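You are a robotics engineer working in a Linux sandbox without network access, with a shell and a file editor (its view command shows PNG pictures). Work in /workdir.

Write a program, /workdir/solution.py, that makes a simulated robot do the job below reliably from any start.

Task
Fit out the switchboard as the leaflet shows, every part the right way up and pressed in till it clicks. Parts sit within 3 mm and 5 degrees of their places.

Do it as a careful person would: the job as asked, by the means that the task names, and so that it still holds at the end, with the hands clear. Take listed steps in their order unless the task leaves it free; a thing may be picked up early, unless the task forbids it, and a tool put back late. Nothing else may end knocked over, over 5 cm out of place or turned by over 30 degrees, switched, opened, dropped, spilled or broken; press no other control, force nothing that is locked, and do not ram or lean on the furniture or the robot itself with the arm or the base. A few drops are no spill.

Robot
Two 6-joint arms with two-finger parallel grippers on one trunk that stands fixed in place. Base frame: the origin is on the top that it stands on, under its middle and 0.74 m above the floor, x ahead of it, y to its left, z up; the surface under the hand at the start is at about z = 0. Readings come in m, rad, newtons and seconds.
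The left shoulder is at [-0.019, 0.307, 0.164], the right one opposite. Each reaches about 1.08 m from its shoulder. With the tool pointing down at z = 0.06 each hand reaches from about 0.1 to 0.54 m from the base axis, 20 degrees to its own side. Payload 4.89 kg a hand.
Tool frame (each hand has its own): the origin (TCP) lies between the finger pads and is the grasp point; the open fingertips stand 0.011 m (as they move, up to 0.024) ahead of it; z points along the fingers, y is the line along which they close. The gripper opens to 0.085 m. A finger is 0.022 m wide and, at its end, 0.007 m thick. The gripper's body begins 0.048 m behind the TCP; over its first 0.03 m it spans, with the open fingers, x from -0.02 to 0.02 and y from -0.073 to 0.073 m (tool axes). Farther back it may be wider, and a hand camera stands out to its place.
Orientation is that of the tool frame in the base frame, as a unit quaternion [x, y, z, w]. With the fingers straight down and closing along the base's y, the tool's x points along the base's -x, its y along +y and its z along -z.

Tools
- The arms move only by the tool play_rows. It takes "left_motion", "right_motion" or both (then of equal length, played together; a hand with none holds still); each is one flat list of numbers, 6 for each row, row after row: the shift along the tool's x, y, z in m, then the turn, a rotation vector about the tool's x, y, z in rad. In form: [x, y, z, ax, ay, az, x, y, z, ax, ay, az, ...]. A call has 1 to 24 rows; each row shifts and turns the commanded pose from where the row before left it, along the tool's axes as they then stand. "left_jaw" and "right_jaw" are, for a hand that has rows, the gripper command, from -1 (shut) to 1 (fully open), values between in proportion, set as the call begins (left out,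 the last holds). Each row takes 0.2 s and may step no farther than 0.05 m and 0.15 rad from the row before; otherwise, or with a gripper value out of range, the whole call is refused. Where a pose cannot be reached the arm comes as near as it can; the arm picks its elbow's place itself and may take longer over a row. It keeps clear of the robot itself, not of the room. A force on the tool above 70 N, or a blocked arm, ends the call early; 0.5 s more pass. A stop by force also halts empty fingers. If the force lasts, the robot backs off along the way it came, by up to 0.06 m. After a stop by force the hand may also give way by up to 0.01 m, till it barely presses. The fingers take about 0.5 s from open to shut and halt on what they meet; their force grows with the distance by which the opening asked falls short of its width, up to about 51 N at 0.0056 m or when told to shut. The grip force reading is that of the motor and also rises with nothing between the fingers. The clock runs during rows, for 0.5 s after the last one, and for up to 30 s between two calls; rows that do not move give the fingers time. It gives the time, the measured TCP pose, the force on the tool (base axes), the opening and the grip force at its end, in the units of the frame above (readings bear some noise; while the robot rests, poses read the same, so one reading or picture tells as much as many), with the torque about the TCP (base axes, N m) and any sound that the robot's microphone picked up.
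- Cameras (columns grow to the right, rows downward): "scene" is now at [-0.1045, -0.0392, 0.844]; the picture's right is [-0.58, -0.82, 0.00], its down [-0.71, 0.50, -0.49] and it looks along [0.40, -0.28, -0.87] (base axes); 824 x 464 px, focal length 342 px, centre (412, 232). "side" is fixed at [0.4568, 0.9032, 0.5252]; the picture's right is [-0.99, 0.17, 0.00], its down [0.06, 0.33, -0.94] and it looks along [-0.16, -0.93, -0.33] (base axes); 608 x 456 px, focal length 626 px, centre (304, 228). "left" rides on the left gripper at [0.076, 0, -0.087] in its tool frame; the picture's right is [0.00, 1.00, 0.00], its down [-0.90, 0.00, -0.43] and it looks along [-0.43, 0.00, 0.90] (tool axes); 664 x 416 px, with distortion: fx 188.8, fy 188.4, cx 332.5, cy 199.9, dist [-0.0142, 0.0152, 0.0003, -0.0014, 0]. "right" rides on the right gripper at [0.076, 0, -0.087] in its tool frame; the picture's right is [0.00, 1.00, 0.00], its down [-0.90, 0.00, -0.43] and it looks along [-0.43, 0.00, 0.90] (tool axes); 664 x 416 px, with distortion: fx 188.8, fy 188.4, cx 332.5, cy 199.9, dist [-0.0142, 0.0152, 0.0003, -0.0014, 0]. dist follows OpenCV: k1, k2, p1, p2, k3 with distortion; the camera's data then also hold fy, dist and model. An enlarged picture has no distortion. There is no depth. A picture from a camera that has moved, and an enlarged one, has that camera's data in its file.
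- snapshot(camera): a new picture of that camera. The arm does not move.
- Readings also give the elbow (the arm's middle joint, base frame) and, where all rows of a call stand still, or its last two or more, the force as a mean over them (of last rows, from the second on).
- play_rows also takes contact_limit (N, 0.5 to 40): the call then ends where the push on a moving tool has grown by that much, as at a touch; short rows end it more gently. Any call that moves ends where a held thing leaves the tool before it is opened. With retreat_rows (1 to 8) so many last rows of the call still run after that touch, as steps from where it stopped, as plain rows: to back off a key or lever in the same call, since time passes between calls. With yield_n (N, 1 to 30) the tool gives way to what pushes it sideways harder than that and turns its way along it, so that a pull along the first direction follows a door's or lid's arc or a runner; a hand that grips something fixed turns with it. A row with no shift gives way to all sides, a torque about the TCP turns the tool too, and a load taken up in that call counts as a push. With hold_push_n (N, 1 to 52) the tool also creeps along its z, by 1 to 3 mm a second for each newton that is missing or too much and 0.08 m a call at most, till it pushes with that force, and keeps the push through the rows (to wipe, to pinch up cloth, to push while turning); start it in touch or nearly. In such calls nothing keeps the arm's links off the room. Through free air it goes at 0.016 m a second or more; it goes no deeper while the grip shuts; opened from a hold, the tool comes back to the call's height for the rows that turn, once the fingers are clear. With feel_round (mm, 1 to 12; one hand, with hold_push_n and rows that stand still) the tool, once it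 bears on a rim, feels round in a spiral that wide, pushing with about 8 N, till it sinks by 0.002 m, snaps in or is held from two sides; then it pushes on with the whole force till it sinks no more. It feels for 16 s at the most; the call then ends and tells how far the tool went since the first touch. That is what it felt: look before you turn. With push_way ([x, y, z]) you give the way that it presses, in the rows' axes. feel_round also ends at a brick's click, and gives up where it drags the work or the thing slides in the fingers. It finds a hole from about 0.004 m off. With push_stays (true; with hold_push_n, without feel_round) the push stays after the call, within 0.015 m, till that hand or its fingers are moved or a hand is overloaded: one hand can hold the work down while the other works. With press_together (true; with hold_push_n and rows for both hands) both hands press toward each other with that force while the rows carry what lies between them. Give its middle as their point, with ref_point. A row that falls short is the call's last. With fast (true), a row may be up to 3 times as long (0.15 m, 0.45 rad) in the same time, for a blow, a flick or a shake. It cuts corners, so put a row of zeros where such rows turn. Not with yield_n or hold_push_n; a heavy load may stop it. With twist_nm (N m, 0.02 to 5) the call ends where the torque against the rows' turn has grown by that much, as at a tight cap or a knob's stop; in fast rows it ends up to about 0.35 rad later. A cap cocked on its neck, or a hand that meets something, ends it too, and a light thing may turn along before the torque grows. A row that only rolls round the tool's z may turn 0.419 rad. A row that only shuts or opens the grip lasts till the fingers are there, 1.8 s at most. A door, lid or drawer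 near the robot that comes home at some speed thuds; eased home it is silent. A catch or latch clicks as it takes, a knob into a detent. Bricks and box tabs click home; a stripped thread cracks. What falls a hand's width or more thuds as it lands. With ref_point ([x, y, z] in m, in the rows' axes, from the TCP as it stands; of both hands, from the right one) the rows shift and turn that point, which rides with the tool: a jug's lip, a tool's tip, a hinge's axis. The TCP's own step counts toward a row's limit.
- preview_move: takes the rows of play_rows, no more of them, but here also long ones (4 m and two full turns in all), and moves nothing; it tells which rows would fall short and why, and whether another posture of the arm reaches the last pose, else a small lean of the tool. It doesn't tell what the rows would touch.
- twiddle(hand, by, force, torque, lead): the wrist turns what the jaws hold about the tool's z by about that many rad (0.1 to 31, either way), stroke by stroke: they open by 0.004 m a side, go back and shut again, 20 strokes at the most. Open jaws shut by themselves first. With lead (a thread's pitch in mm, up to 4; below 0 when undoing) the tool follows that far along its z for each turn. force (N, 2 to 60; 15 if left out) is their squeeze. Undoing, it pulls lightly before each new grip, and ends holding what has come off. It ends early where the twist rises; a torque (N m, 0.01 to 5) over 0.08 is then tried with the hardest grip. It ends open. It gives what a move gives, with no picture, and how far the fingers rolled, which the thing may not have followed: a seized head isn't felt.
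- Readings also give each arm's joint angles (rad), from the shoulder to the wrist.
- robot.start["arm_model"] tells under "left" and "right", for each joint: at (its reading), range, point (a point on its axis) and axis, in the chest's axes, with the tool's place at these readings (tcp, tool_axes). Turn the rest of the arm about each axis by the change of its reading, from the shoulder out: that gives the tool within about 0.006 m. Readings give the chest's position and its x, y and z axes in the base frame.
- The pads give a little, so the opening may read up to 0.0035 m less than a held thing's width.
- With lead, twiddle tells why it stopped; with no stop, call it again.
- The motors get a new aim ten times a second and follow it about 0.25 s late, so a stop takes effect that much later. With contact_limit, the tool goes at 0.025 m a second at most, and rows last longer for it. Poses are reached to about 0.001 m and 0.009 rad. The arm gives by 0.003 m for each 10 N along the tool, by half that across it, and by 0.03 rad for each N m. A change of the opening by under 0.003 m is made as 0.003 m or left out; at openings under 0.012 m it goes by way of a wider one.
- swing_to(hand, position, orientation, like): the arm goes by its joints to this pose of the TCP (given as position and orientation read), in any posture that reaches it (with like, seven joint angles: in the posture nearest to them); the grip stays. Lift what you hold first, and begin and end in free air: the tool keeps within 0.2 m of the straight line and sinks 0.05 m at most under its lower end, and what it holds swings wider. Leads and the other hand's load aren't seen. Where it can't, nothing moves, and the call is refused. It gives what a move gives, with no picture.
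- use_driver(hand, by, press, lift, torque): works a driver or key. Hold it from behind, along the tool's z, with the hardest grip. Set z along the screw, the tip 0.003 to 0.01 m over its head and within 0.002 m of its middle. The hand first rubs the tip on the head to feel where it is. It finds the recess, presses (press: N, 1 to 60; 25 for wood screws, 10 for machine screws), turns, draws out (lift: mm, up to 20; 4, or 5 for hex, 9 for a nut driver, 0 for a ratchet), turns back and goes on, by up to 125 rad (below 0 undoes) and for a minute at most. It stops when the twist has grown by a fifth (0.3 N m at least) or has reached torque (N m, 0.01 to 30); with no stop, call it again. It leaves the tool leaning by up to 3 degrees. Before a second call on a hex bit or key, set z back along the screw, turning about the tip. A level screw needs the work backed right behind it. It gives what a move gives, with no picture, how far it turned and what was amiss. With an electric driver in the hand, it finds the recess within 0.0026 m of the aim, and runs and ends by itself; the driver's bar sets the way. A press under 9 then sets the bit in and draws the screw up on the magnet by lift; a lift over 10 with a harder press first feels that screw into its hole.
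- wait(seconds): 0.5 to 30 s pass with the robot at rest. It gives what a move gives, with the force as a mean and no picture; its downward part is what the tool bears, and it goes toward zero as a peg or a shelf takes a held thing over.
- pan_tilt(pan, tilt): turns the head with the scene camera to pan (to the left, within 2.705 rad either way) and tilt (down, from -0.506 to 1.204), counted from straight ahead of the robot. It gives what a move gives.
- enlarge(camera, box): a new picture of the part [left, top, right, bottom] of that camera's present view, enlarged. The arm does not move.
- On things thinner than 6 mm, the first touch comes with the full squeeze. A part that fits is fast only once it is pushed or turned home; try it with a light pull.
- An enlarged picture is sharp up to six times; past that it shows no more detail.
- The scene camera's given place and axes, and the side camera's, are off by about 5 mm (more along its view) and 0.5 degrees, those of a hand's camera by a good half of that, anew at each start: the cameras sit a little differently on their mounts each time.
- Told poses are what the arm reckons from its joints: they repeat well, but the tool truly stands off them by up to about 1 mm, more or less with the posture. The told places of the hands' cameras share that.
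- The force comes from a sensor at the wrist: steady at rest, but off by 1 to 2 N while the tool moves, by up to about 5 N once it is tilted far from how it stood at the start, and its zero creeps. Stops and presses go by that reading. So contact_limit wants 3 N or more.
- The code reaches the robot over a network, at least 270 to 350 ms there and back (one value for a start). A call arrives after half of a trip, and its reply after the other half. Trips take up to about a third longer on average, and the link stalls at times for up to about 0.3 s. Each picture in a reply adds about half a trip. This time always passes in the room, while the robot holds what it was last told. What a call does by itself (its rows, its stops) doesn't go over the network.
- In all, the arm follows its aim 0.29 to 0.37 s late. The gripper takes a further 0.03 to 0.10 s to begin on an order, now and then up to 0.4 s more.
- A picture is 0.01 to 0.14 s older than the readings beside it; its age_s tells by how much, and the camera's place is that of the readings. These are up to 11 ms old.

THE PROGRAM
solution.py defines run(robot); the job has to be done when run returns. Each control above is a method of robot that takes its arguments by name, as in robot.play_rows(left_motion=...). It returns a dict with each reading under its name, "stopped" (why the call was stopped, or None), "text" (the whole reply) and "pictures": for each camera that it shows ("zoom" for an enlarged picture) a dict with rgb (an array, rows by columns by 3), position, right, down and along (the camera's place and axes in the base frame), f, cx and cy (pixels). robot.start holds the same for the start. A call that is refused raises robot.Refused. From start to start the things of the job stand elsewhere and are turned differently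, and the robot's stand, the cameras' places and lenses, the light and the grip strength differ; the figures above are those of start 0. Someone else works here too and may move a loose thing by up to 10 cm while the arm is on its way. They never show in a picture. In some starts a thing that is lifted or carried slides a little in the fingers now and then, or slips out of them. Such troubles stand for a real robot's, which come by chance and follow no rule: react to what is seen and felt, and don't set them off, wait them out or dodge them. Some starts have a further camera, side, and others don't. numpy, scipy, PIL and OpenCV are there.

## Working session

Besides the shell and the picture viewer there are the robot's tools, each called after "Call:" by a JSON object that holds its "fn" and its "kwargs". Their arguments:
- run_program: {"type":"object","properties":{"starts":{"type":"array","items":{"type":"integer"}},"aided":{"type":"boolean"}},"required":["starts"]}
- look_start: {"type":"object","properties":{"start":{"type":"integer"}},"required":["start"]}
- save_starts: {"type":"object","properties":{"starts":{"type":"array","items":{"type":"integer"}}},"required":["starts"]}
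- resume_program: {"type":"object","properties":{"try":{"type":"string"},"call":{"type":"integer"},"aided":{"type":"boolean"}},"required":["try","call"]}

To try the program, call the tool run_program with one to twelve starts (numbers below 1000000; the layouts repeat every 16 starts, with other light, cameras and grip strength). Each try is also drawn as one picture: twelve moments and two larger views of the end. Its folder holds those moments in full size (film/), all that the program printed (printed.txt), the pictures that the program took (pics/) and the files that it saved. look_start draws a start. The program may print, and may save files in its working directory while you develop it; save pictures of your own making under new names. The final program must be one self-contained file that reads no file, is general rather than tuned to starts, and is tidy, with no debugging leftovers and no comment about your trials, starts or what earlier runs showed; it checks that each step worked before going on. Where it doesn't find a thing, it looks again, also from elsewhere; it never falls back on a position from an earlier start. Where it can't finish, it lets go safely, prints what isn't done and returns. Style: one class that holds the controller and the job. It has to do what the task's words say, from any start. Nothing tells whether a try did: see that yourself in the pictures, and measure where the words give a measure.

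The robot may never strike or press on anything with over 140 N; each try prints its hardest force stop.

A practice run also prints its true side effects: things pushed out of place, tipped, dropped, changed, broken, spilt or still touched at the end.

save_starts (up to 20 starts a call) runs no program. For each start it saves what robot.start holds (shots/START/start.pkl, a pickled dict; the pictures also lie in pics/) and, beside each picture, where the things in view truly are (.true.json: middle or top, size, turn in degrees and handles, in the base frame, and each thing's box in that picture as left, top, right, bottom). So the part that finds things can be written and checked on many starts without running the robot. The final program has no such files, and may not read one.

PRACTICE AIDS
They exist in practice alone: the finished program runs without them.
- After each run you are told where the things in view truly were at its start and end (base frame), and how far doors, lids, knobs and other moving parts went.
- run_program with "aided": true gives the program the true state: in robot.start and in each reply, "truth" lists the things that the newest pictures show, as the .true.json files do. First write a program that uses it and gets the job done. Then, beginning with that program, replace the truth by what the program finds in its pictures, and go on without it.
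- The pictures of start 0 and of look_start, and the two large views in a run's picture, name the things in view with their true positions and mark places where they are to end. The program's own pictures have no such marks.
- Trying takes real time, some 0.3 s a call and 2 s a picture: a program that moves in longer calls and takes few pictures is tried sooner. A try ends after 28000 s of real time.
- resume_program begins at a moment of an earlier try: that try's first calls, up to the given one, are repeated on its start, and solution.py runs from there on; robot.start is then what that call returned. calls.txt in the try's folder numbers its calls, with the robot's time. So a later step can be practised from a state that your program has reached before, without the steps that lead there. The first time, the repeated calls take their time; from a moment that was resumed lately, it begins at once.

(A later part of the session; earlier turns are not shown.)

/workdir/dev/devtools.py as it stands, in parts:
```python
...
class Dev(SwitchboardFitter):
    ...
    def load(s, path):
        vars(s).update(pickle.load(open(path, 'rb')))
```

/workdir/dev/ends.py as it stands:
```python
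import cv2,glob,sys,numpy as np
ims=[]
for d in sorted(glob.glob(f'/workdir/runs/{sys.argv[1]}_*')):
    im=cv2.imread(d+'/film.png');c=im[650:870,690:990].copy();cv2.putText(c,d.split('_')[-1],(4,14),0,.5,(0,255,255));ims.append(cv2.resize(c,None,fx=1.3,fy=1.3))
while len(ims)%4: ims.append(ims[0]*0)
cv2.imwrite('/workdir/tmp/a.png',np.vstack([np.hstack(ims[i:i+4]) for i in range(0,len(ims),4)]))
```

Call:
{"fn": "run_program", "kwargs": {"starts": [72,73,74,75,76,77,78,79,80,81,82,83]}}

```text
start 72: the program ran to its end; ended at 994 s after 653 calls; force stops 0; side effects: none; picture: runs/043_start72/film.png
truly, at the start (base frame, m): grid frame middle [0.362, -0.216, 0.007], turned -91.0 degrees; pilot lamp module middle [0.224, -0.735, 0.016], turned -124.0 degrees; rocker switch module middle [0.159, -0.317, 0.017], turned -76.0 degrees; rocker switch module middle [0.095, -0.716, 0.017], turned -89.0 degrees; rocker switch module middle [0.222, -0.246, 0.017], turned -103.0 degrees; bell push module middle [0.201, -0.079, 0.017], turned -111.0 degrees; fan regulator module middle [0.074, -0.16, 0.02], turned -118.0 degrees; dimmer module middle [0.182, -0.008, 0.02], turned -124.0 degrees; power switch module middle [0.123, -0.9, 0.017], turned -64.0 degrees; socket module middle [0.215, -0.949, 0.015], turned -102.0 degrees; rocker switch module middle [0.161, -0.664, 0.017], turned -75.0 degrees; rocker switch module middle [0.179, -0.153, 0.017], turned -104.0 degrees; charging port module middle [0.136, -0.24, 0.015], turned -99.0 degrees; power switch module middle [0.174, -0.799, 0.017], turned -82.0 degrees; socket module middle [0.285, -0.966, 0.015], turned -95.0 degrees; cover plate middle [0.343, -0.785, 0.006], turned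 -90.0 degrees
truly, at the end (base frame, m): grid frame middle [0.273, -0.5, 0.051], turned -90.0 degrees; pilot lamp module middle [0.303, -0.411, 0.052], turned -90.0 degrees; rocker switch module middle [0.243, -0.5, 0.053], turned -90.0 degrees; rocker switch module middle [0.303, -0.433, 0.053], turned -90.0 degrees; rocker switch module middle [0.243, -0.478, 0.053], turned -90.0 degrees; bell push module middle [0.303, -0.5, 0.053], turned -91.0 degrees; fan regulator module middle [0.303, -0.533, 0.056], turned -90.0 degrees; dimmer module middle [0.303, -0.578, 0.056], turned -90.0 degrees; power switch module middle [0.243, -0.545, 0.053], turned -90.0 degrees; socket module middle [0.243, -0.444, 0.051], turned -90.0 degrees; rocker switch module middle [0.303, -0.478, 0.053], turned -90.0 degrees; rocker switch module middle [0.303, -0.455, 0.053], turned -89.0 degrees; charging port module middle [0.243, -0.522, 0.051], turned -90.0 degrees; power switch module middle [0.243, -0.411, 0.053], turned -90.0 degrees; socket module middle [0.243, -0.578, 0.051], turned -90.0 degrees; cover plate middle [0.273, -0.5, 0.058], turned -90.0 degrees
grid frame: it did not go home.
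Every part is fitted.

start 73: the program ran to its end; ended at 1180 s after 750 calls; force stops 0; side effects: none; picture: runs/043_start73/film.png
truly, at the start (base frame, m): grid frame middle [0.33, -0.228, 0.007], turned -93.0 degrees; pilot lamp module middle [0.112, -0.68, 0.016], turned -92.0 degrees; rocker switch module middle [0.208, -0.334, 0.017], turned -69.0 degrees; rocker switch module middle [0.12, -0.806, 0.017], turned -93.0 degrees; rocker switch module middle [0.211, -0.232, 0.017], turned -116.0 degrees; bell push module middle [0.148, -0.122, 0.017], turned -88.0 degrees; fan regulator module middle [0.163, -0.03, 0.02], turned -112.0 degrees; dimmer module middle [0.244, 0.004, 0.02], turned -104.0 degrees; power switch module middle [0.193, -0.932, 0.017], turned -119.0 degrees; socket module middle [0.076, -0.931, 0.015], turned -122.0 degrees; rocker switch module middle [0.122, -0.581, 0.017], turned -111.0 degrees; rocker switch module middle [0.172, -0.175, 0.017], turned -64.0 degrees; charging port module middle [0.106, -0.266, 0.015], turned -92.0 degrees; power switch module middle [0.177, -0.732, 0.017], turned -120.0 degrees; socket module middle [0.198, -0.994, 0.015], turned -87.0 degrees; cover plate middle [0.334, -0.788, 0.006], turned -92.0 degrees
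truly, at the end (base frame, m): grid frame middle [0.273, -0.5, 0.051], turned -90.0 degrees; pilot lamp module middle [0.303, -0.411, 0.052], turned -90.0 degrees; rocker switch module middle [0.243, -0.5, 0.053], turned -90.0 degrees; rocker switch module middle [0.303, -0.433, 0.053], turned -90.0 degrees; rocker switch module middle [0.303, -0.478, 0.053], turned -90.0 degrees; bell push module middle [0.303, -0.5, 0.053], turned -89.0 degrees; fan regulator module middle [0.303, -0.533, 0.056], turned -90.0 degrees; dimmer module middle [0.303, -0.578, 0.056], turned -90.0 degrees; power switch module middle [0.243, -0.411, 0.053], turned -90.0 degrees; socket module middle [0.243, -0.444, 0.051], turned -90.0 degrees; rocker switch module middle [0.243, -0.478, 0.053], turned -90.0 degrees; rocker switch module middle [0.303, -0.455, 0.053], turned -90.0 degrees; charging port module middle [0.243, -0.522, 0.051], turned -89.0 degrees; power switch module middle [0.243, -0.545, 0.053], turned -90.0 degrees; socket module middle [0.243, -0.578, 0.051], turned -90.0 degrees; cover plate middle [0.273, -0.5, 0.058], turned -90.0 degrees
grid frame: the hand was stopped.
grid frame: it no longer lies where it was seen.
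blue knob: it no longer lies where it was seen.
Every part is fitted.

start 74: the program ran to its end; ended at 944 s after 622 calls; force stops 0; side effects: none; picture: runs/043_start74/film.png
truly, at the start (base frame, m): grid frame middle [0.344, -0.114, 0.007], turned -90.0 degrees; pilot lamp module middle [0.13, -0.59, 0.016], turned -92.0 degrees; rocker switch module middle [0.21, -0.186, 0.017], turned -71.0 degrees; rocker switch module middle [0.106, -0.669, 0.017], turned -93.0 degrees; rocker switch module middle [0.147, -0.126, 0.017], turned -76.0 degrees; bell push module middle [0.202, 0.003, 0.017], turned -111.0 degrees; fan regulator module middle [0.099, -0.021, 0.02], turned -69.0 degrees; dimmer module middle [0.19, 0.092, 0.02], turned -102.0 degrees; power switch module middle [0.108, -0.795, 0.017], turned -114.0 degrees; socket module middle [0.195, -0.853, 0.015], turned -113.0 degrees; rocker switch module middle [0.226, -0.596, 0.017], turned -119.0 degrees; rocker switch module middle [0.218, -0.1, 0.017], turned -78.0 degrees; charging port module middle [0.145, -0.258, 0.015], turned -112.0 degrees; power switch module middle [0.18, -0.675, 0.017], turned -125.0 degrees; socket module middle [0.296, -0.855, 0.015], turned -89.0 degrees; cover plate middle [0.343, -0.685, 0.006], turned -90.0 degrees
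truly, at the end (base frame, m): grid frame middle [0.273, -0.4, 0.051], turned -90.0 degrees; pilot lamp module middle [0.303, -0.311, 0.052], turned -90.0 degrees; rocker switch module middle [0.303, -0.378, 0.053], turned -90.0 degrees; rocker switch module middle [0.243, -0.378, 0.053], turned -90.0 degrees; rocker switch module middle [0.303, -0.355, 0.053], turned -89.0 degrees; bell push module middle [0.303, -0.4, 0.053], turned -90.0 degrees; fan regulator module middle [0.303, -0.433, 0.056], turned -90.0 degrees; dimmer module middle [0.303, -0.478, 0.056], turned -90.0 degrees; power switch module middle [0.243, -0.311, 0.053], turned -90.0 degrees; socket module middle [0.243, -0.344, 0.051], turned -90.0 degrees; rocker switch module middle [0.243, -0.4, 0.053], turned -90.0 degrees; rocker switch module middle [0.303, -0.333, 0.053], turned -90.0 degrees; charging port module middle [0.243, -0.422, 0.051], turned -89.0 degrees; power switch module middle [0.243, -0.445, 0.053], turned -90.0 degrees; socket module middle [0.243, -0.478, 0.051], turned -90.0 degrees; cover plate middle [0.273, -0.4, 0.058], turned -90.0 degrees
Every part is fitted.

start 75: the program ran to its end; ended at 1050 s after 662 calls; force stops 0; side effects: none; picture: runs/043_start75/film.png
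truly, at the start (base frame, m): grid frame middle [0.333, -0.112, 0.007], turned -88.0 degrees; pilot lamp module middle [0.094, -0.538, 0.016], turned -64.0 degrees; rocker switch module middle [0.199, -0.237, 0.017], turned -85.0 degrees; rocker switch module middle [0.221, -0.643, 0.017], turned -105.0 degrees; rocker switch module middle [0.14, -0.137, 0.017], turned -75.0 degrees; bell push module middle [0.107, -0.056, 0.017], turned -84.0 degrees; fan regulator module middle [0.139, 0.018, 0.02], turned -81.0 degrees; dimmer module middle [0.222, 0.083, 0.02], turned -70.0 degrees; power switch module middle [0.113, -0.716, 0.017], turned -76.0 degrees; socket module middle [0.14, -0.777, 0.015], turned -71.0 degrees; rocker switch module middle [0.172, -0.572, 0.017], turned -63.0 degrees; rocker switch module middle [0.18, -0.074, 0.017], turned -99.0 degrees; charging port module middle [0.102, -0.2, 0.015], turned -107.0 degrees; power switch module middle [0.11, -0.63, 0.017], turned -82.0 degrees; socket module middle [0.234, -0.849, 0.015], turned -115.0 degrees; cover plate middle [0.343, -0.673, 0.006], turned -90.0 degrees
truly, at the end (base frame, m): grid frame middle [0.273, -0.4, 0.051], turned -90.0 degrees; pilot lamp module middle [0.303, -0.311, 0.052], turned -91.0 degrees; rocker switch module middle [0.243, -0.378, 0.053], turned -90.0 degrees; rocker switch module middle [0.303, -0.378, 0.053], turned -90.0 degrees; rocker switch module middle [0.303, -0.355, 0.053], turned -90.0 degrees; bell push module middle [0.303, -0.4, 0.053], turned -90.0 degrees; fan regulator module middle [0.303, -0.433, 0.056], turned -90.0 degrees; dimmer module middle [0.303, -0.478, 0.056], turned -90.0 degrees; power switch module middle [0.243, -0.311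, 0.053], turned -90.0 degrees; socket module middle [0.243, -0.344, 0.051], turned -90.0 degrees; rocker switch module middle [0.243, -0.4, 0.053], turned -91.0 degrees; rocker switch module middle [0.303, -0.333, 0.053], turned -90.0 degrees; charging port module middle [0.243, -0.422, 0.051], turned -89.0 degrees; power switch module middle [0.243, -0.445, 0.053], turned -89.0 degrees; socket module middle [0.243, -0.478, 0.051], turned -90.0 degrees; cover plate middle [0.273, -0.4, 0.058], turned -90.0 degrees
grid frame: it no longer lies where it was seen.
Every part is fitted.

start 76: the program ran to its end; ended at 949 s after 610 calls; force stops 0; side effects: none; picture: runs/043_start76/film.png
truly, at the start (base frame, m): grid frame middle [0.363, -0.11, 0.007], turned -89.0 degrees; pilot lamp module middle [0.152, -0.552, 0.016], turned -93.0 degrees; rocker switch module middle [0.144, -0.266, 0.017], turned -70.0 degrees; rocker switch module middle [0.1, -0.746, 0.017], turned -87.0 degrees; rocker switch module middle [0.188, -0.218, 0.017], turned -85.0 degrees; bell push module middle [0.225, 0.008, 0.017], turned -92.0 degrees; fan regulator module middle [0.145, -0.013, 0.02], turned -81.0 degrees; dimmer module middle [0.256, 0.065, 0.02], turned -115.0 degrees; power switch module middle [0.182, -0.824, 0.017], turned -78.0 degrees; socket module middle [0.185, -0.894, 0.015], turned -115.0 degrees; rocker switch module middle [0.209, -0.618, 0.017], turned -116.0 degrees; rocker switch module middle [0.167, -0.082, 0.017], turned -94.0 degrees; charging port module middle [0.108, -0.175, 0.015], turned -115.0 degrees; power switch module middle [0.1, -0.683, 0.017], turned -117.0 degrees; socket module middle [0.285, -0.892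, 0.015], turned -115.0 degrees; cover plate middle [0.367, -0.672, 0.006], turned -91.0 degrees
truly, at the end (base frame, m): grid frame middle [0.273, -0.4, 0.051], turned -90.0 degrees; pilot lamp module middle [0.303, -0.311, 0.052], turned -90.0 degrees; rocker switch module middle [0.243, -0.4, 0.053], turned -90.0 degrees; rocker switch module middle [0.303, -0.333, 0.053], turned -90.0 degrees; rocker switch module middle [0.303, -0.378, 0.053], turned -90.0 degrees; bell push module middle [0.303, -0.4, 0.053], turned -90.0 degrees; fan regulator module middle [0.303, -0.433, 0.056], turned -90.0 degrees; dimmer module middle [0.303, -0.478, 0.056], turned -90.0 degrees; power switch module middle [0.243, -0.311, 0.053], turned -90.0 degrees; socket module middle [0.243, -0.344, 0.051], turned -89.0 degrees; rocker switch module middle [0.243, -0.378, 0.053], turned -90.0 degrees; rocker switch module middle [0.303, -0.355, 0.053], turned -90.0 degrees; charging port module middle [0.243, -0.422, 0.051], turned -91.0 degrees; power switch module middle [0.243, -0.445, 0.053], turned -90.0 degrees; socket module middle [0.243, -0.478, 0.051], turned -90.0 degrees; cover plate middle [0.273, -0.4, 0.058], turned -90.0 degrees
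Every part is fitted.

start 77: the program ran to its end; ended at 1217 s after 790 calls; force stops 0; side effects: none; picture: runs/043_start77/film.png
truly, at the start (base frame, m): grid frame middle [0.336, -0.108, 0.007], turned -93.0 degrees; pilot lamp module middle [0.118, -0.525, 0.016], turned -74.0 degrees; rocker switch module middle [0.114, -0.277, 0.017], turned -92.0 degrees; rocker switch module middle [0.145, -0.642, 0.017], turned -106.0 degrees; rocker switch module middle [0.147, -0.112, 0.017], turned -108.0 degrees; bell push module middle [0.084, -0.055, 0.017], turned -66.0 degrees; fan regulator module middle [0.119, 0.032, 0.02], turned -81.0 degrees; dimmer module middle [0.239, 0.09, 0.02], turned -91.0 degrees; power switch module middle [0.157, -0.741, 0.017], turned -68.0 degrees; socket module middle [0.105, -0.882, 0.015], turned -68.0 degrees; rocker switch module middle [0.187, -0.577, 0.017], turned -81.0 degrees; rocker switch module middle [0.215, -0.093, 0.017], turned -102.0 degrees; charging port module middle [0.147, -0.196, 0.015], turned -75.0 degrees; power switch module middle [0.169, -0.695, 0.017], turned -91.0 degrees; socket module middle [0.202, -0.867, 0.015], turned -94.0 degrees; cover plate middle [0.339, -0.692, 0.006], turned -90.0 degrees
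truly, at the end (base frame, m): grid frame middle [0.273, -0.4, 0.051], turned -90.0 degrees; pilot lamp module middle [0.303, -0.311, 0.052], turned -90.0 degrees; rocker switch module middle [0.243, -0.378, 0.053], turned -90.0 degrees; rocker switch module middle [0.303, -0.378, 0.053], turned -90.0 degrees; rocker switch module middle [0.303, -0.355, 0.053], turned -91.0 degrees; bell push module middle [0.303, -0.4, 0.053], turned -90.0 degrees; fan regulator module middle [0.303, -0.433, 0.056], turned -90.0 degrees; dimmer module middle [0.303, -0.478, 0.056], turned -90.0 degrees; power switch module middle [0.243, -0.311, 0.053], turned -89.0 degrees; socket module middle [0.243, -0.344, 0.051], turned -90.0 degrees; rocker switch module middle [0.243, -0.4, 0.053], turned -90.0 degrees; rocker switch module middle [0.303, -0.333, 0.053], turned -90.0 degrees; charging port module middle [0.243, -0.422, 0.051], turned -90.0 degrees; power switch module middle [0.243, -0.445, 0.053], turned -90.0 degrees; socket module middle [0.243, -0.478, 0.051], turned -90.0 degrees; cover plate middle [0.273, -0.4, 0.058], turned -90.0 degrees
pilot lamp: the hand fell short.
cover plate: the hand was stopped.
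Every part is fitted.

start 78: the program ran to its end; ended at 974 s after 614 calls; force stops 0; side effects: none; picture: runs/043_start78/film.png
truly, at the start (base frame, m): grid frame middle [0.339, -0.159, 0.007], turned -88.0 degrees; pilot lamp module middle [0.108, -0.559, 0.016], turned -106.0 degrees; rocker switch module middle [0.206, -0.285, 0.017], turned -65.0 degrees; rocker switch module middle [0.108, -0.718, 0.017], turned -91.0 degrees; rocker switch module middle [0.211, -0.155, 0.017], turned -103.0 degrees; bell push module middle [0.164, -0.065, 0.017], turned -77.0 degrees; fan regulator module middle [0.083, -0.11, 0.02], turned -89.0 degrees; dimmer module middle [0.281, 0.038, 0.02], turned -110.0 degrees; power switch module middle [0.205, -0.807, 0.017], turned -75.0 degrees; socket module middle [0.1, -0.78, 0.015], turned -116.0 degrees; rocker switch module middle [0.136, -0.619, 0.017], turned -106.0 degrees; rocker switch module middle [0.158, -0.108, 0.017], turned -92.0 degrees; charging port module middle [0.219, -0.206, 0.015], turned -107.0 degrees; power switch module middle [0.205, -0.708, 0.017], turned -66.0 degrees; socket module middle [0.197, -0.901, 0.015], turned -123.0 degrees; cover plate middle [0.343, -0.735, 0.006], turned -90.0 degrees
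truly, at the end (base frame, m): grid frame middle [0.273, -0.45, 0.051], turned -90.0 degrees; pilot lamp module middle [0.303, -0.361, 0.052], turned -90.0 degrees; rocker switch module middle [0.243, -0.45, 0.053], turned -91.0 degrees; rocker switch module middle [0.303, -0.383, 0.053], turned -91.0 degrees; rocker switch module middle [0.303, -0.428, 0.053], turned -90.0 degrees; bell push module middle [0.303, -0.45, 0.053], turned -90.0 degrees; fan regulator module middle [0.303, -0.483, 0.056], turned -90.0 degrees; dimmer module middle [0.303, -0.528, 0.056], turned -90.0 degrees; power switch module middle [0.243, -0.361, 0.053], turned -90.0 degrees; socket module middle [0.243, -0.394, 0.051], turned -90.0 degrees; rocker switch module middle [0.243, -0.428, 0.053], turned -90.0 degrees; rocker switch module middle [0.303, -0.405, 0.053], turned -91.0 degrees; charging port module middle [0.243, -0.472, 0.051], turned -91.0 degrees; power switch module middle [0.243, -0.495, 0.053], turned -90.0 degrees; socket module middle [0.243, -0.528, 0.051], turned -90.0 degrees; cover plate middle [0.273, -0.45, 0.058], turned -90.0 degrees
Every part is fitted.

start 79: the program ran to its end; ended at 1023 s after 646 calls; force stops 0; side effects: none; picture: runs/043_start79/film.png
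truly, at the start (base frame, m): grid frame middle [0.322, -0.124, 0.007], turned -91.0 degrees; pilot lamp module middle [0.132, -0.563, 0.016], turned -107.0 degrees; rocker switch module middle [0.097, -0.265, 0.017], turned -67.0 degrees; rocker switch module middle [0.121, -0.687, 0.017], turned -79.0 degrees; rocker switch module middle [0.211, -0.142, 0.017], turned -100.0 degrees; bell push module middle [0.131, -0.078, 0.017], turned -106.0 degrees; fan regulator module middle [0.168, 0.05, 0.02], turned -86.0 degrees; dimmer module middle [0.242, 0.054, 0.02], turned -122.0 degrees; power switch module middle [0.128, -0.806, 0.017], turned -76.0 degrees; socket module middle [0.197, -0.871, 0.015], turned -79.0 degrees; rocker switch module middle [0.213, -0.628, 0.017], turned -117.0 degrees; rocker switch module middle [0.144, -0.027, 0.017], turned -87.0 degrees; charging port module middle [0.142, -0.144, 0.015], turned -64.0 degrees; power switch module middle [0.187, -0.682, 0.017], turned -113.0 degrees; socket module middle [0.286, -0.888, 0.015], turned -94.0 degrees; cover plate middle [0.339, -0.674, 0.006], turned -90.0 degrees
truly, at the end (base frame, m): grid frame middle [0.273, -0.4, 0.051], turned -90.0 degrees; pilot lamp module middle [0.303, -0.311, 0.052], turned -90.0 degrees; rocker switch module middle [0.243, -0.4, 0.053], turned -90.0 degrees; rocker switch module middle [0.303, -0.378, 0.053], turned -90.0 degrees; rocker switch module middle [0.303, -0.356, 0.053], turned -90.0 degrees; bell push module middle [0.303, -0.4, 0.053], turned -90.0 degrees; fan regulator module middle [0.303, -0.434, 0.056], turned -90.0 degrees; dimmer module middle [0.303, -0.478, 0.056], turned -90.0 degrees; power switch module middle [0.243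, -0.311, 0.053], turned -90.0 degrees; socket module middle [0.243, -0.344, 0.051], turned -90.0 degrees; rocker switch module middle [0.243, -0.378, 0.053], turned -90.0 degrees; rocker switch module middle [0.303, -0.333, 0.053], turned -89.0 degrees; charging port module middle [0.243, -0.422, 0.051], turned -89.0 degrees; power switch module middle [0.243, -0.445, 0.053], turned -90.0 degrees; socket module middle [0.243, -0.478, 0.051], turned -89.0 degrees; cover plate middle [0.273, -0.4, 0.058], turned -90.0 degrees
grey socket: the hand was stopped.
Every part is fitted.

start 80: the program ran to its end; ended at 949 s after 623 calls; force stops 0; side effects: none; picture: runs/043_start80/film.png
truly, at the start (base frame, m): grid frame middle [0.339, -0.131, 0.007], turned -87.0 degrees; pilot lamp module middle [0.12, -0.626, 0.016], turned -66.0 degrees; rocker switch module middle [0.212, -0.243, 0.017], turned -91.0 degrees; rocker switch module middle [0.221, -0.738, 0.017], turned -107.0 degrees; rocker switch module middle [0.141, -0.127, 0.017], turned -95.0 degrees; bell push module middle [0.139, -0.085, 0.017], turned -80.0 degrees; fan regulator module middle [0.121, -0.007, 0.02], turned -86.0 degrees; dimmer module middle [0.167, 0.064, 0.02], turned -90.0 degrees; power switch module middle [0.202, -0.82, 0.017], turned -76.0 degrees; socket module middle [0.14, -0.744, 0.015], turned -120.0 degrees; rocker switch module middle [0.197, -0.628, 0.017], turned -63.0 degrees; rocker switch module middle [0.205, -0.089, 0.017], turned -114.0 degrees; charging port module middle [0.138, -0.194, 0.015], turned -74.0 degrees; power switch module middle [0.188, -0.684, 0.017], turned -95.0 degrees; socket module middle [0.282, -0.9,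 0.015], turned -123.0 degrees; cover plate middle [0.344, -0.688, 0.006], turned -91.0 degrees
truly, at the end (base frame, m): grid frame middle [0.273, -0.4, 0.051], turned -90.0 degrees; pilot lamp module middle [0.303, -0.311, 0.052], turned -90.0 degrees; rocker switch module middle [0.243, -0.378, 0.053], turned -90.0 degrees; rocker switch module middle [0.303, -0.356, 0.053], turned -90.0 degrees; rocker switch module middle [0.303, -0.333, 0.053], turned -90.0 degrees; bell push module middle [0.303, -0.4, 0.053], turned -90.0 degrees; fan regulator module middle [0.303, -0.434, 0.056], turned -90.0 degrees; dimmer module middle [0.303, -0.478, 0.056], turned -90.0 degrees; power switch module middle [0.243, -0.311, 0.053], turned -90.0 degrees; socket module middle [0.243, -0.344, 0.051], turned -90.0 degrees; rocker switch module middle [0.243, -0.4, 0.053], turned -89.0 degrees; rocker switch module middle [0.303, -0.378, 0.053], turned -90.0 degrees; charging port module middle [0.243, -0.422, 0.051], turned -90.0 degrees; power switch module middle [0.243, -0.445, 0.053], turned -90.0 degrees; socket module middle [0.243, -0.478, 0.051], turned -90.0 degrees; cover plate middle [0.273, -0.4, 0.058], turned -90.0 degrees
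Every part is fitted.

start 81: the program ran to its end; ended at 1127 s after 730 calls; force stops 0; side effects: none; picture: runs/043_start81/film.png
truly, at the start (base frame, m): grid frame middle [0.328, -0.124, 0.007], turned -92.0 degrees; pilot lamp module middle [0.11, -0.586, 0.016], turned -99.0 degrees; rocker switch module middle [0.206, -0.232, 0.017], turned -103.0 degrees; rocker switch module middle [0.114, -0.695, 0.017], turned -97.0 degrees; rocker switch module middle [0.12, -0.11, 0.017], turned -115.0 degrees; bell push module middle [0.141, -0.03, 0.017], turned -90.0 degrees; fan regulator module middle [0.091, 0.028, 0.02], turned -86.0 degrees; dimmer module middle [0.229, 0.058, 0.02], turned -87.0 degrees; power switch module middle [0.294, -0.838, 0.017], turned -74.0 degrees; socket module middle [0.085, -0.805, 0.015], turned -123.0 degrees; rocker switch module middle [0.175, -0.584, 0.017], turned -76.0 degrees; rocker switch module middle [0.196, -0.142, 0.017], turned -81.0 degrees; charging port module middle [0.134, -0.209, 0.015], turned -60.0 degrees; power switch module middle [0.183, -0.693, 0.017], turned -88.0 degrees; socket module middle [0.197, -0.859, 0.015], turned -113.0 degrees; cover plate middle [0.346, -0.672, 0.006], turned -89.0 degrees
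truly, at the end (base frame, m): grid frame middle [0.273, -0.4, 0.051], turned -90.0 degrees; pilot lamp module middle [0.303, -0.311, 0.052], turned -90.0 degrees; rocker switch module middle [0.243, -0.378, 0.053], turned -90.0 degrees; rocker switch module middle [0.303, -0.333, 0.053], turned -90.0 degrees; rocker switch module middle [0.303, -0.378, 0.053], turned -90.0 degrees; bell push module middle [0.303, -0.4, 0.053], turned -89.0 degrees; fan regulator module middle [0.303, -0.433, 0.056], turned -90.0 degrees; dimmer module middle [0.303, -0.478, 0.056], turned -90.0 degrees; power switch module middle [0.243, -0.311, 0.053], turned -91.0 degrees; socket module middle [0.243, -0.344, 0.051], turned -90.0 degrees; rocker switch module middle [0.243, -0.4, 0.053], turned -90.0 degrees; rocker switch module middle [0.303, -0.355, 0.053], turned -90.0 degrees; charging port module middle [0.243, -0.422, 0.051], turned -91.0 degrees; power switch module middle [0.243, -0.445, 0.053], turned -90.0 degrees; socket module middle [0.243, -0.478, 0.051], turned -90.0 degrees; cover plate middle [0.273, -0.4, 0.058], turned -90.0 degrees
grid frame: it did not go home.
fan regulator: it no longer lies where it was seen.
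fan regulator: it no longer lies where it was seen.
Every part is fitted.

start 82: the program ran to its end; ended at 1091 s after 713 calls; force stops 0; side effects: none; picture: runs/043_start82/film.png
truly, at the start (base frame, m): grid frame middle [0.359, -0.117, 0.007], turned -82.0 degrees; pilot lamp module middle [0.089, -0.541, 0.016], turned -80.0 degrees; rocker switch module middle [0.2, -0.177, 0.017], turned -95.0 degrees; rocker switch module middle [0.15, -0.672, 0.017], turned -97.0 degrees; rocker switch module middle [0.225, -0.137, 0.017], turned -87.0 degrees; bell push module middle [0.142, -0.089, 0.017], turned -127.0 degrees; fan regulator module middle [0.165, 0.07, 0.02], turned -115.0 degrees; dimmer module middle [0.296, 0.058, 0.02], turned -104.0 degrees; power switch module middle [0.162, -0.745, 0.017], turned -63.0 degrees; socket module middle [0.172, -0.898, 0.015], turned -66.0 degrees; rocker switch module middle [0.212, -0.608, 0.017], turned -53.0 degrees; rocker switch module middle [0.208, -0.055, 0.017], turned -58.0 degrees; charging port module middle [0.137, -0.23, 0.015], turned -66.0 degrees; power switch module middle [0.214, -0.686, 0.017], turned -85.0 degrees; socket module middle [0.295, -0.876, 0.015], turned -105.0 degrees; cover plate middle [0.37, -0.667, 0.006], turned -82.0 degrees
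truly, at the end (base frame, m): grid frame middle [0.273, -0.4, 0.051], turned -90.0 degrees; pilot lamp module middle [0.303, -0.311, 0.052], turned -90.0 degrees; rocker switch module middle [0.303, -0.356, 0.053], turned -91.0 degrees; rocker switch module middle [0.303, -0.378, 0.053], turned -90.0 degrees; rocker switch module middle [0.303, -0.333, 0.053], turned -91.0 degrees; bell push module middle [0.303, -0.4, 0.053], turned -90.0 degrees; fan regulator module middle [0.303, -0.434, 0.056], turned -90.0 degrees; dimmer module middle [0.303, -0.478, 0.056], turned -90.0 degrees; power switch module middle [0.243, -0.445, 0.053], turned -90.0 degrees; socket module middle [0.243, -0.344, 0.051], turned -90.0 degrees; rocker switch module middle [0.243, -0.4, 0.053], turned -90.0 degrees; rocker switch module middle [0.243, -0.378, 0.053], turned -90.0 degrees; charging port module middle [0.243, -0.422, 0.051], turned -90.0 degrees; power switch module middle [0.243, -0.311, 0.053], turned -90.0 degrees; socket module middle [0.243, -0.478, 0.051], turned -90.0 degrees; cover plate middle [0.273, -0.4, 0.058], turned -90.0 degrees
grid frame: it did not go home.
charging port: it no longer lies where it was seen.
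blue knob: it no longer lies where it was seen.
blue knob: it no longer lies where it was seen.
Every part is fitted.

start 83: the program ran to its end; ended at 1007 s after 673 calls; force stops 0; side effects: none; picture: runs/043_start83/film.png
truly, at the start (base frame, m): grid frame middle [0.325, -0.11, 0.007], turned -88.0 degrees; pilot lamp module middle [0.115, -0.646, 0.016], turned -103.0 degrees; rocker switch module middle [0.143, -0.324, 0.017], turned -90.0 degrees; rocker switch module middle [0.174, -0.741, 0.017], turned -71.0 degrees; rocker switch module middle [0.174, -0.122, 0.017], turned -103.0 degrees; bell push module middle [0.142, -0.012, 0.017], turned -77.0 degrees; fan regulator module middle [0.089, 0.051, 0.02], turned -107.0 degrees; dimmer module middle [0.255, 0.107, 0.02], turned -112.0 degrees; power switch module middle [0.204, -0.795, 0.017], turned -85.0 degrees; socket module middle [0.131, -0.832, 0.015], turned -123.0 degrees; rocker switch module middle [0.203, -0.615, 0.017], turned -53.0 degrees; rocker switch module middle [0.099, -0.172, 0.017], turned -66.0 degrees; charging port module middle [0.144, -0.24, 0.015], turned -72.0 degrees; power switch module middle [0.12, -0.573, 0.017], turned -107.0 degrees; socket module middle [0.245, -0.869, 0.015], turned -84.0 degrees; cover plate middle [0.338, -0.682, 0.006], turned -88.0 degrees
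truly, at the end (base frame, m): grid frame middle [0.273, -0.4, 0.051], turned -90.0 degrees; pilot lamp module middle [0.303, -0.311, 0.052], turned -91.0 degrees; rocker switch module middle [0.243, -0.4, 0.053], turned -90.0 degrees; rocker switch module middle [0.303, -0.355, 0.053], turned -89.0 degrees; rocker switch module middle [0.303, -0.333, 0.053], turned -90.0 degrees; bell push module middle [0.303, -0.4, 0.053], turned -90.0 degrees; fan regulator module middle [0.303, -0.434, 0.056], turned -90.0 degrees; dimmer module middle [0.303, -0.478, 0.056], turned -90.0 degrees; power switch module middle [0.243, -0.311, 0.053], turned -90.0 degrees; socket module middle [0.243, -0.344, 0.051], turned -90.0 degrees; rocker switch module middle [0.243, -0.378, 0.053], turned -90.0 degrees; rocker switch module middle [0.303, -0.378, 0.053], turned -90.0 degrees; charging port module middle [0.243, -0.422, 0.051], turned -90.0 degrees; power switch module middle [0.243, -0.445, 0.053], turned -90.0 degrees; socket module middle [0.243, -0.478, 0.051], turned -90.0 degrees; cover plate middle [0.273, -0.4, 0.058], turned -90.0 degrees
rocker switch: it no longer lies where it was seen.
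Every part is fitted.
```

```bash
cd /workdir/dev; python3 ends.py 043; ls ../runs/043_start72 ../runs/043_start72/film; head -5 ../runs/043_start77/calls.txt | cut -c1-250; cat ../runs/043_start77/printed.txt
```

```text
../runs/043_start72:
calls.txt
film
film.png
pics
printed.txt
solution.py

../runs/043_start72/film:
00_0s.png
01_37s.png
02_83s.png
03_123s.png
04_179s.png
05_247s.png
06_308s.png
07_428s.png
08_595s.png
09_775s.png
10_860s.png
11_994s.png
1 3.3 s play_rows
2 4.8 s play_rows
3 5.2 s preview_move
4 8.6 s play_rows
5 9.0 s enlarge
pilot lamp: the hand fell short.
cover plate: the hand was stopped.
Every part is fitted.
```

View /workdir/tmp/a.png

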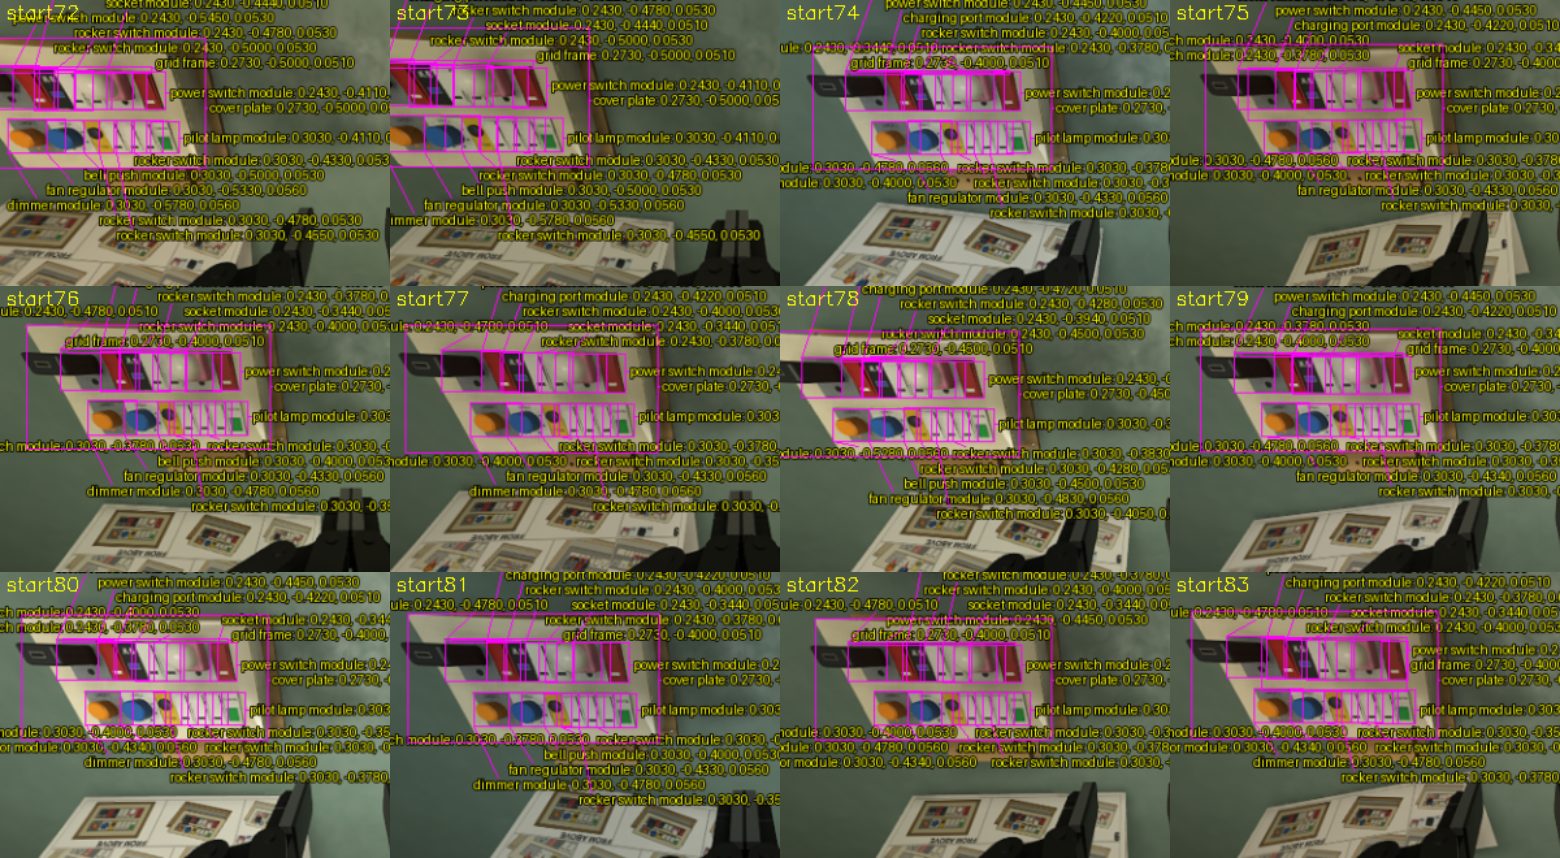

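View /workdir/runs/043_start77/film.png

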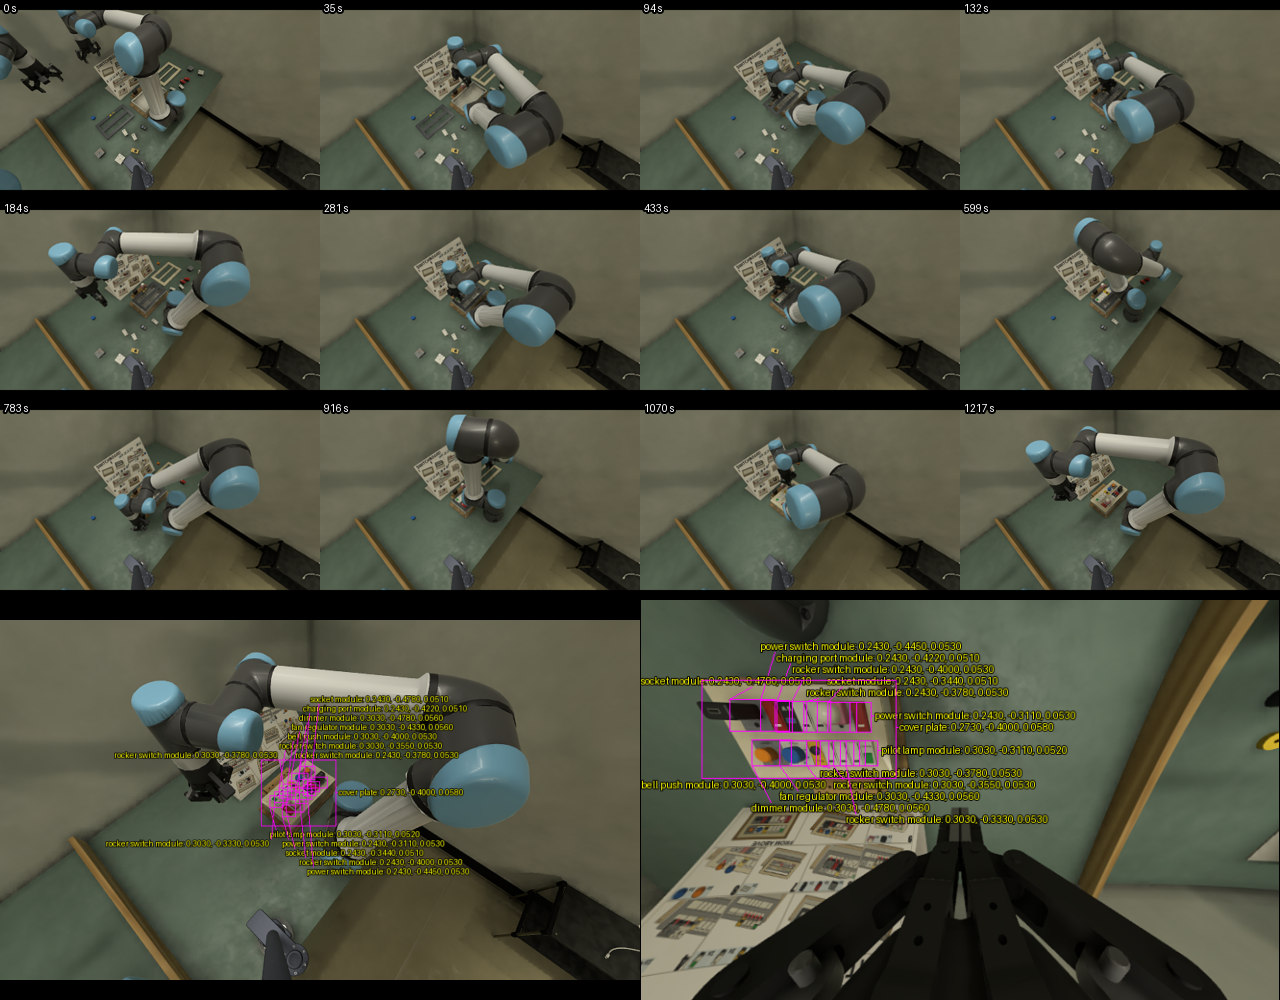

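```bash
cd /workdir/runs; ls 043_start77/pics | head -8; ls 043_start77/pics | wc -l; grep -vE '^[0-9]+ [0-9.]+ s (play_rows|preview_move|enlarge)$' 043_start77/calls.txt 043_start79/calls.txt 043_start73/calls.txt | head; python3 - <<'EOF'
import glob,json,os
for s in (73,77,79):
    out=[]
    for f in sorted(glob.glob(f'043_start{s}/pics/*zoom*.json')):
        d=json.load(open(f)); p=d.get('position')
        if p and p[2]>0.37: out.append(os.path.basename(f).split('_')[0])
    print(s,out)
EOF
```

```text
000_left.json
000_left.png
000_right.json
000_right.png
000_scene.json
000_scene.png
000_side.json
000_side.png
262
73 ['006', '010', '013', '017', '020', '024', '052', '056', '060', '063', '068', '071', '075', '078', '082', '106', '109', '113', '116', '120', '123', '127', '130', '133', '678', '681', '684', '687']
77 ['006', '010', '013', '017', '020', '024', '163', '166', '169', '173', '177', '180', '184', '187', '190', '655', '658', '661', '664']
79 ['006', '010', '013', '017', '020', '024', '500', '503', '506', '509', '512', '515', '518', '521', '524']
```

```bash
cd /workdir/runs; python3 - <<'EOF'
import glob,os,cv2,numpy as np
rows=[]
for s,call in ((73,52),(77,163),(77,655),(79,500)):
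    fs=[f for f in sorted(glob.glob(f'043_start{s}/pics/*zoom*.png'))]
    n=lambda f:int(os.path.basename(f).split('_')[0])
    before=[f for f in fs if n(f)<call][-3:]; after=[f for f in fs if n(f)>=call][:1]
    row=[]
    for f in before+after:
        im=cv2.resize(cv2.imread(f),(400,250));im=np.clip((im/max(np.percentile(im,99.5),80))**0.8*255,0,255).astype(np.uint8);cv2.putText(im,f'{s}:{n(f)}',(4,16),0,.55,(0,255,255));row.append(im)
    rows.append(np.hstack(row))
cv2.imwrite('/workdir/tmp/a.png',np.vstack(rows))
EOF
```

```text
(no output)
```

View /workdir/tmp/a.png

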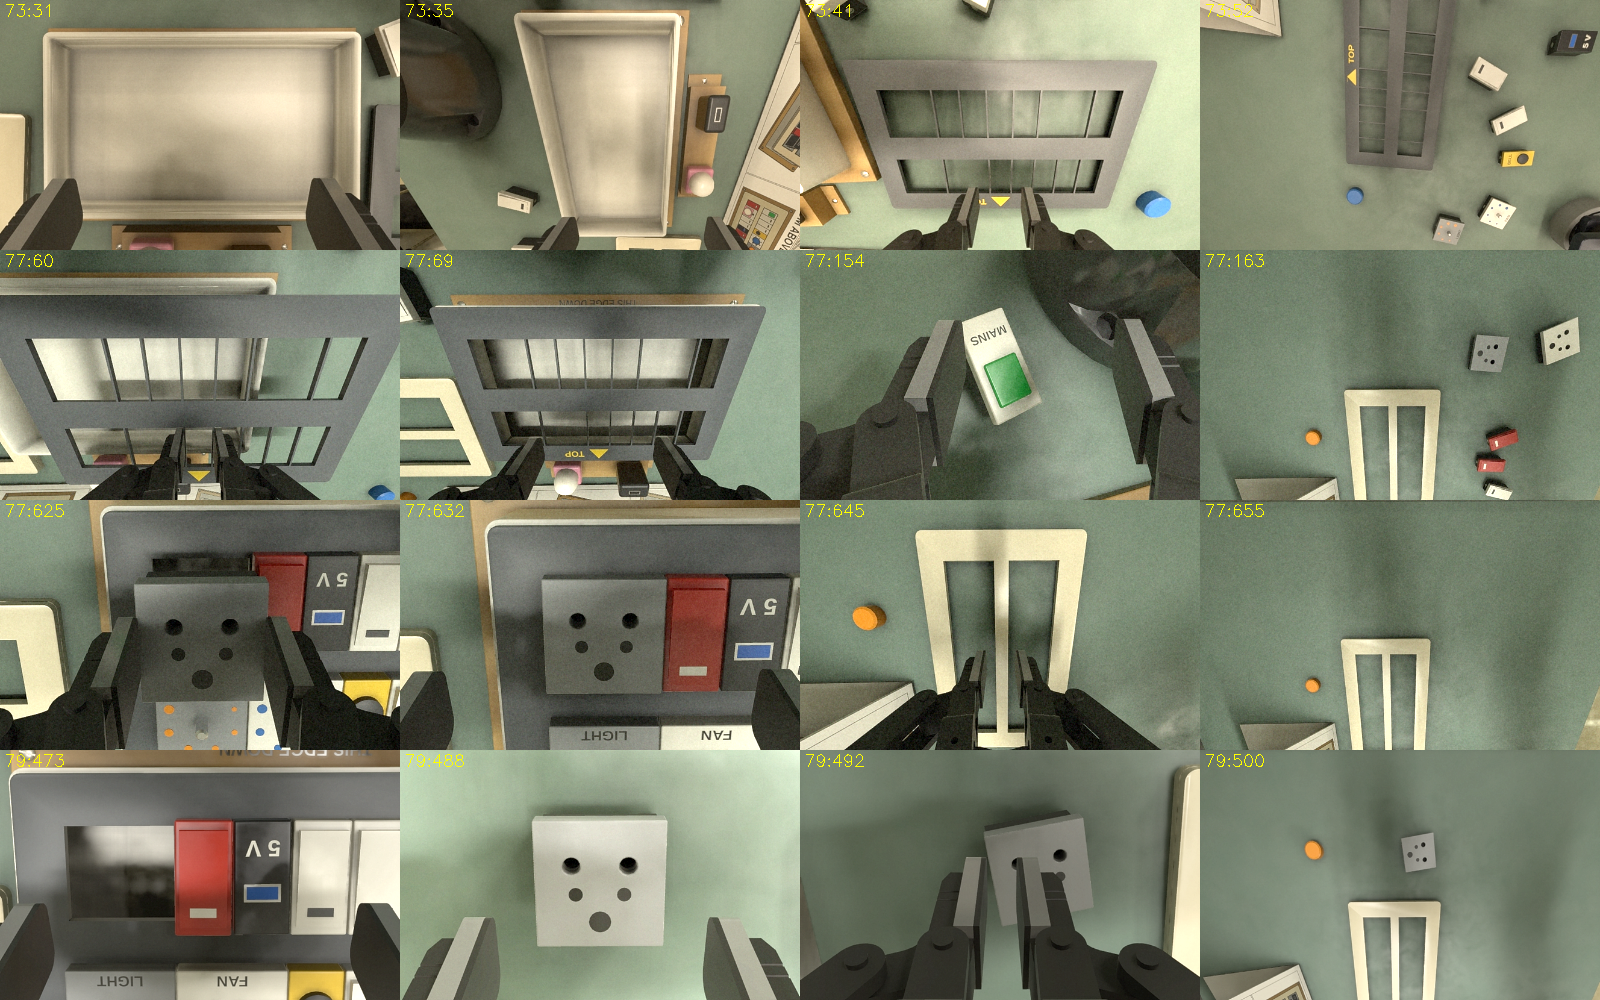

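```bash
cd /workdir; md5sum solution.py
```

```text
79e527819a69d0405b95377d9838e07b  solution.py
```

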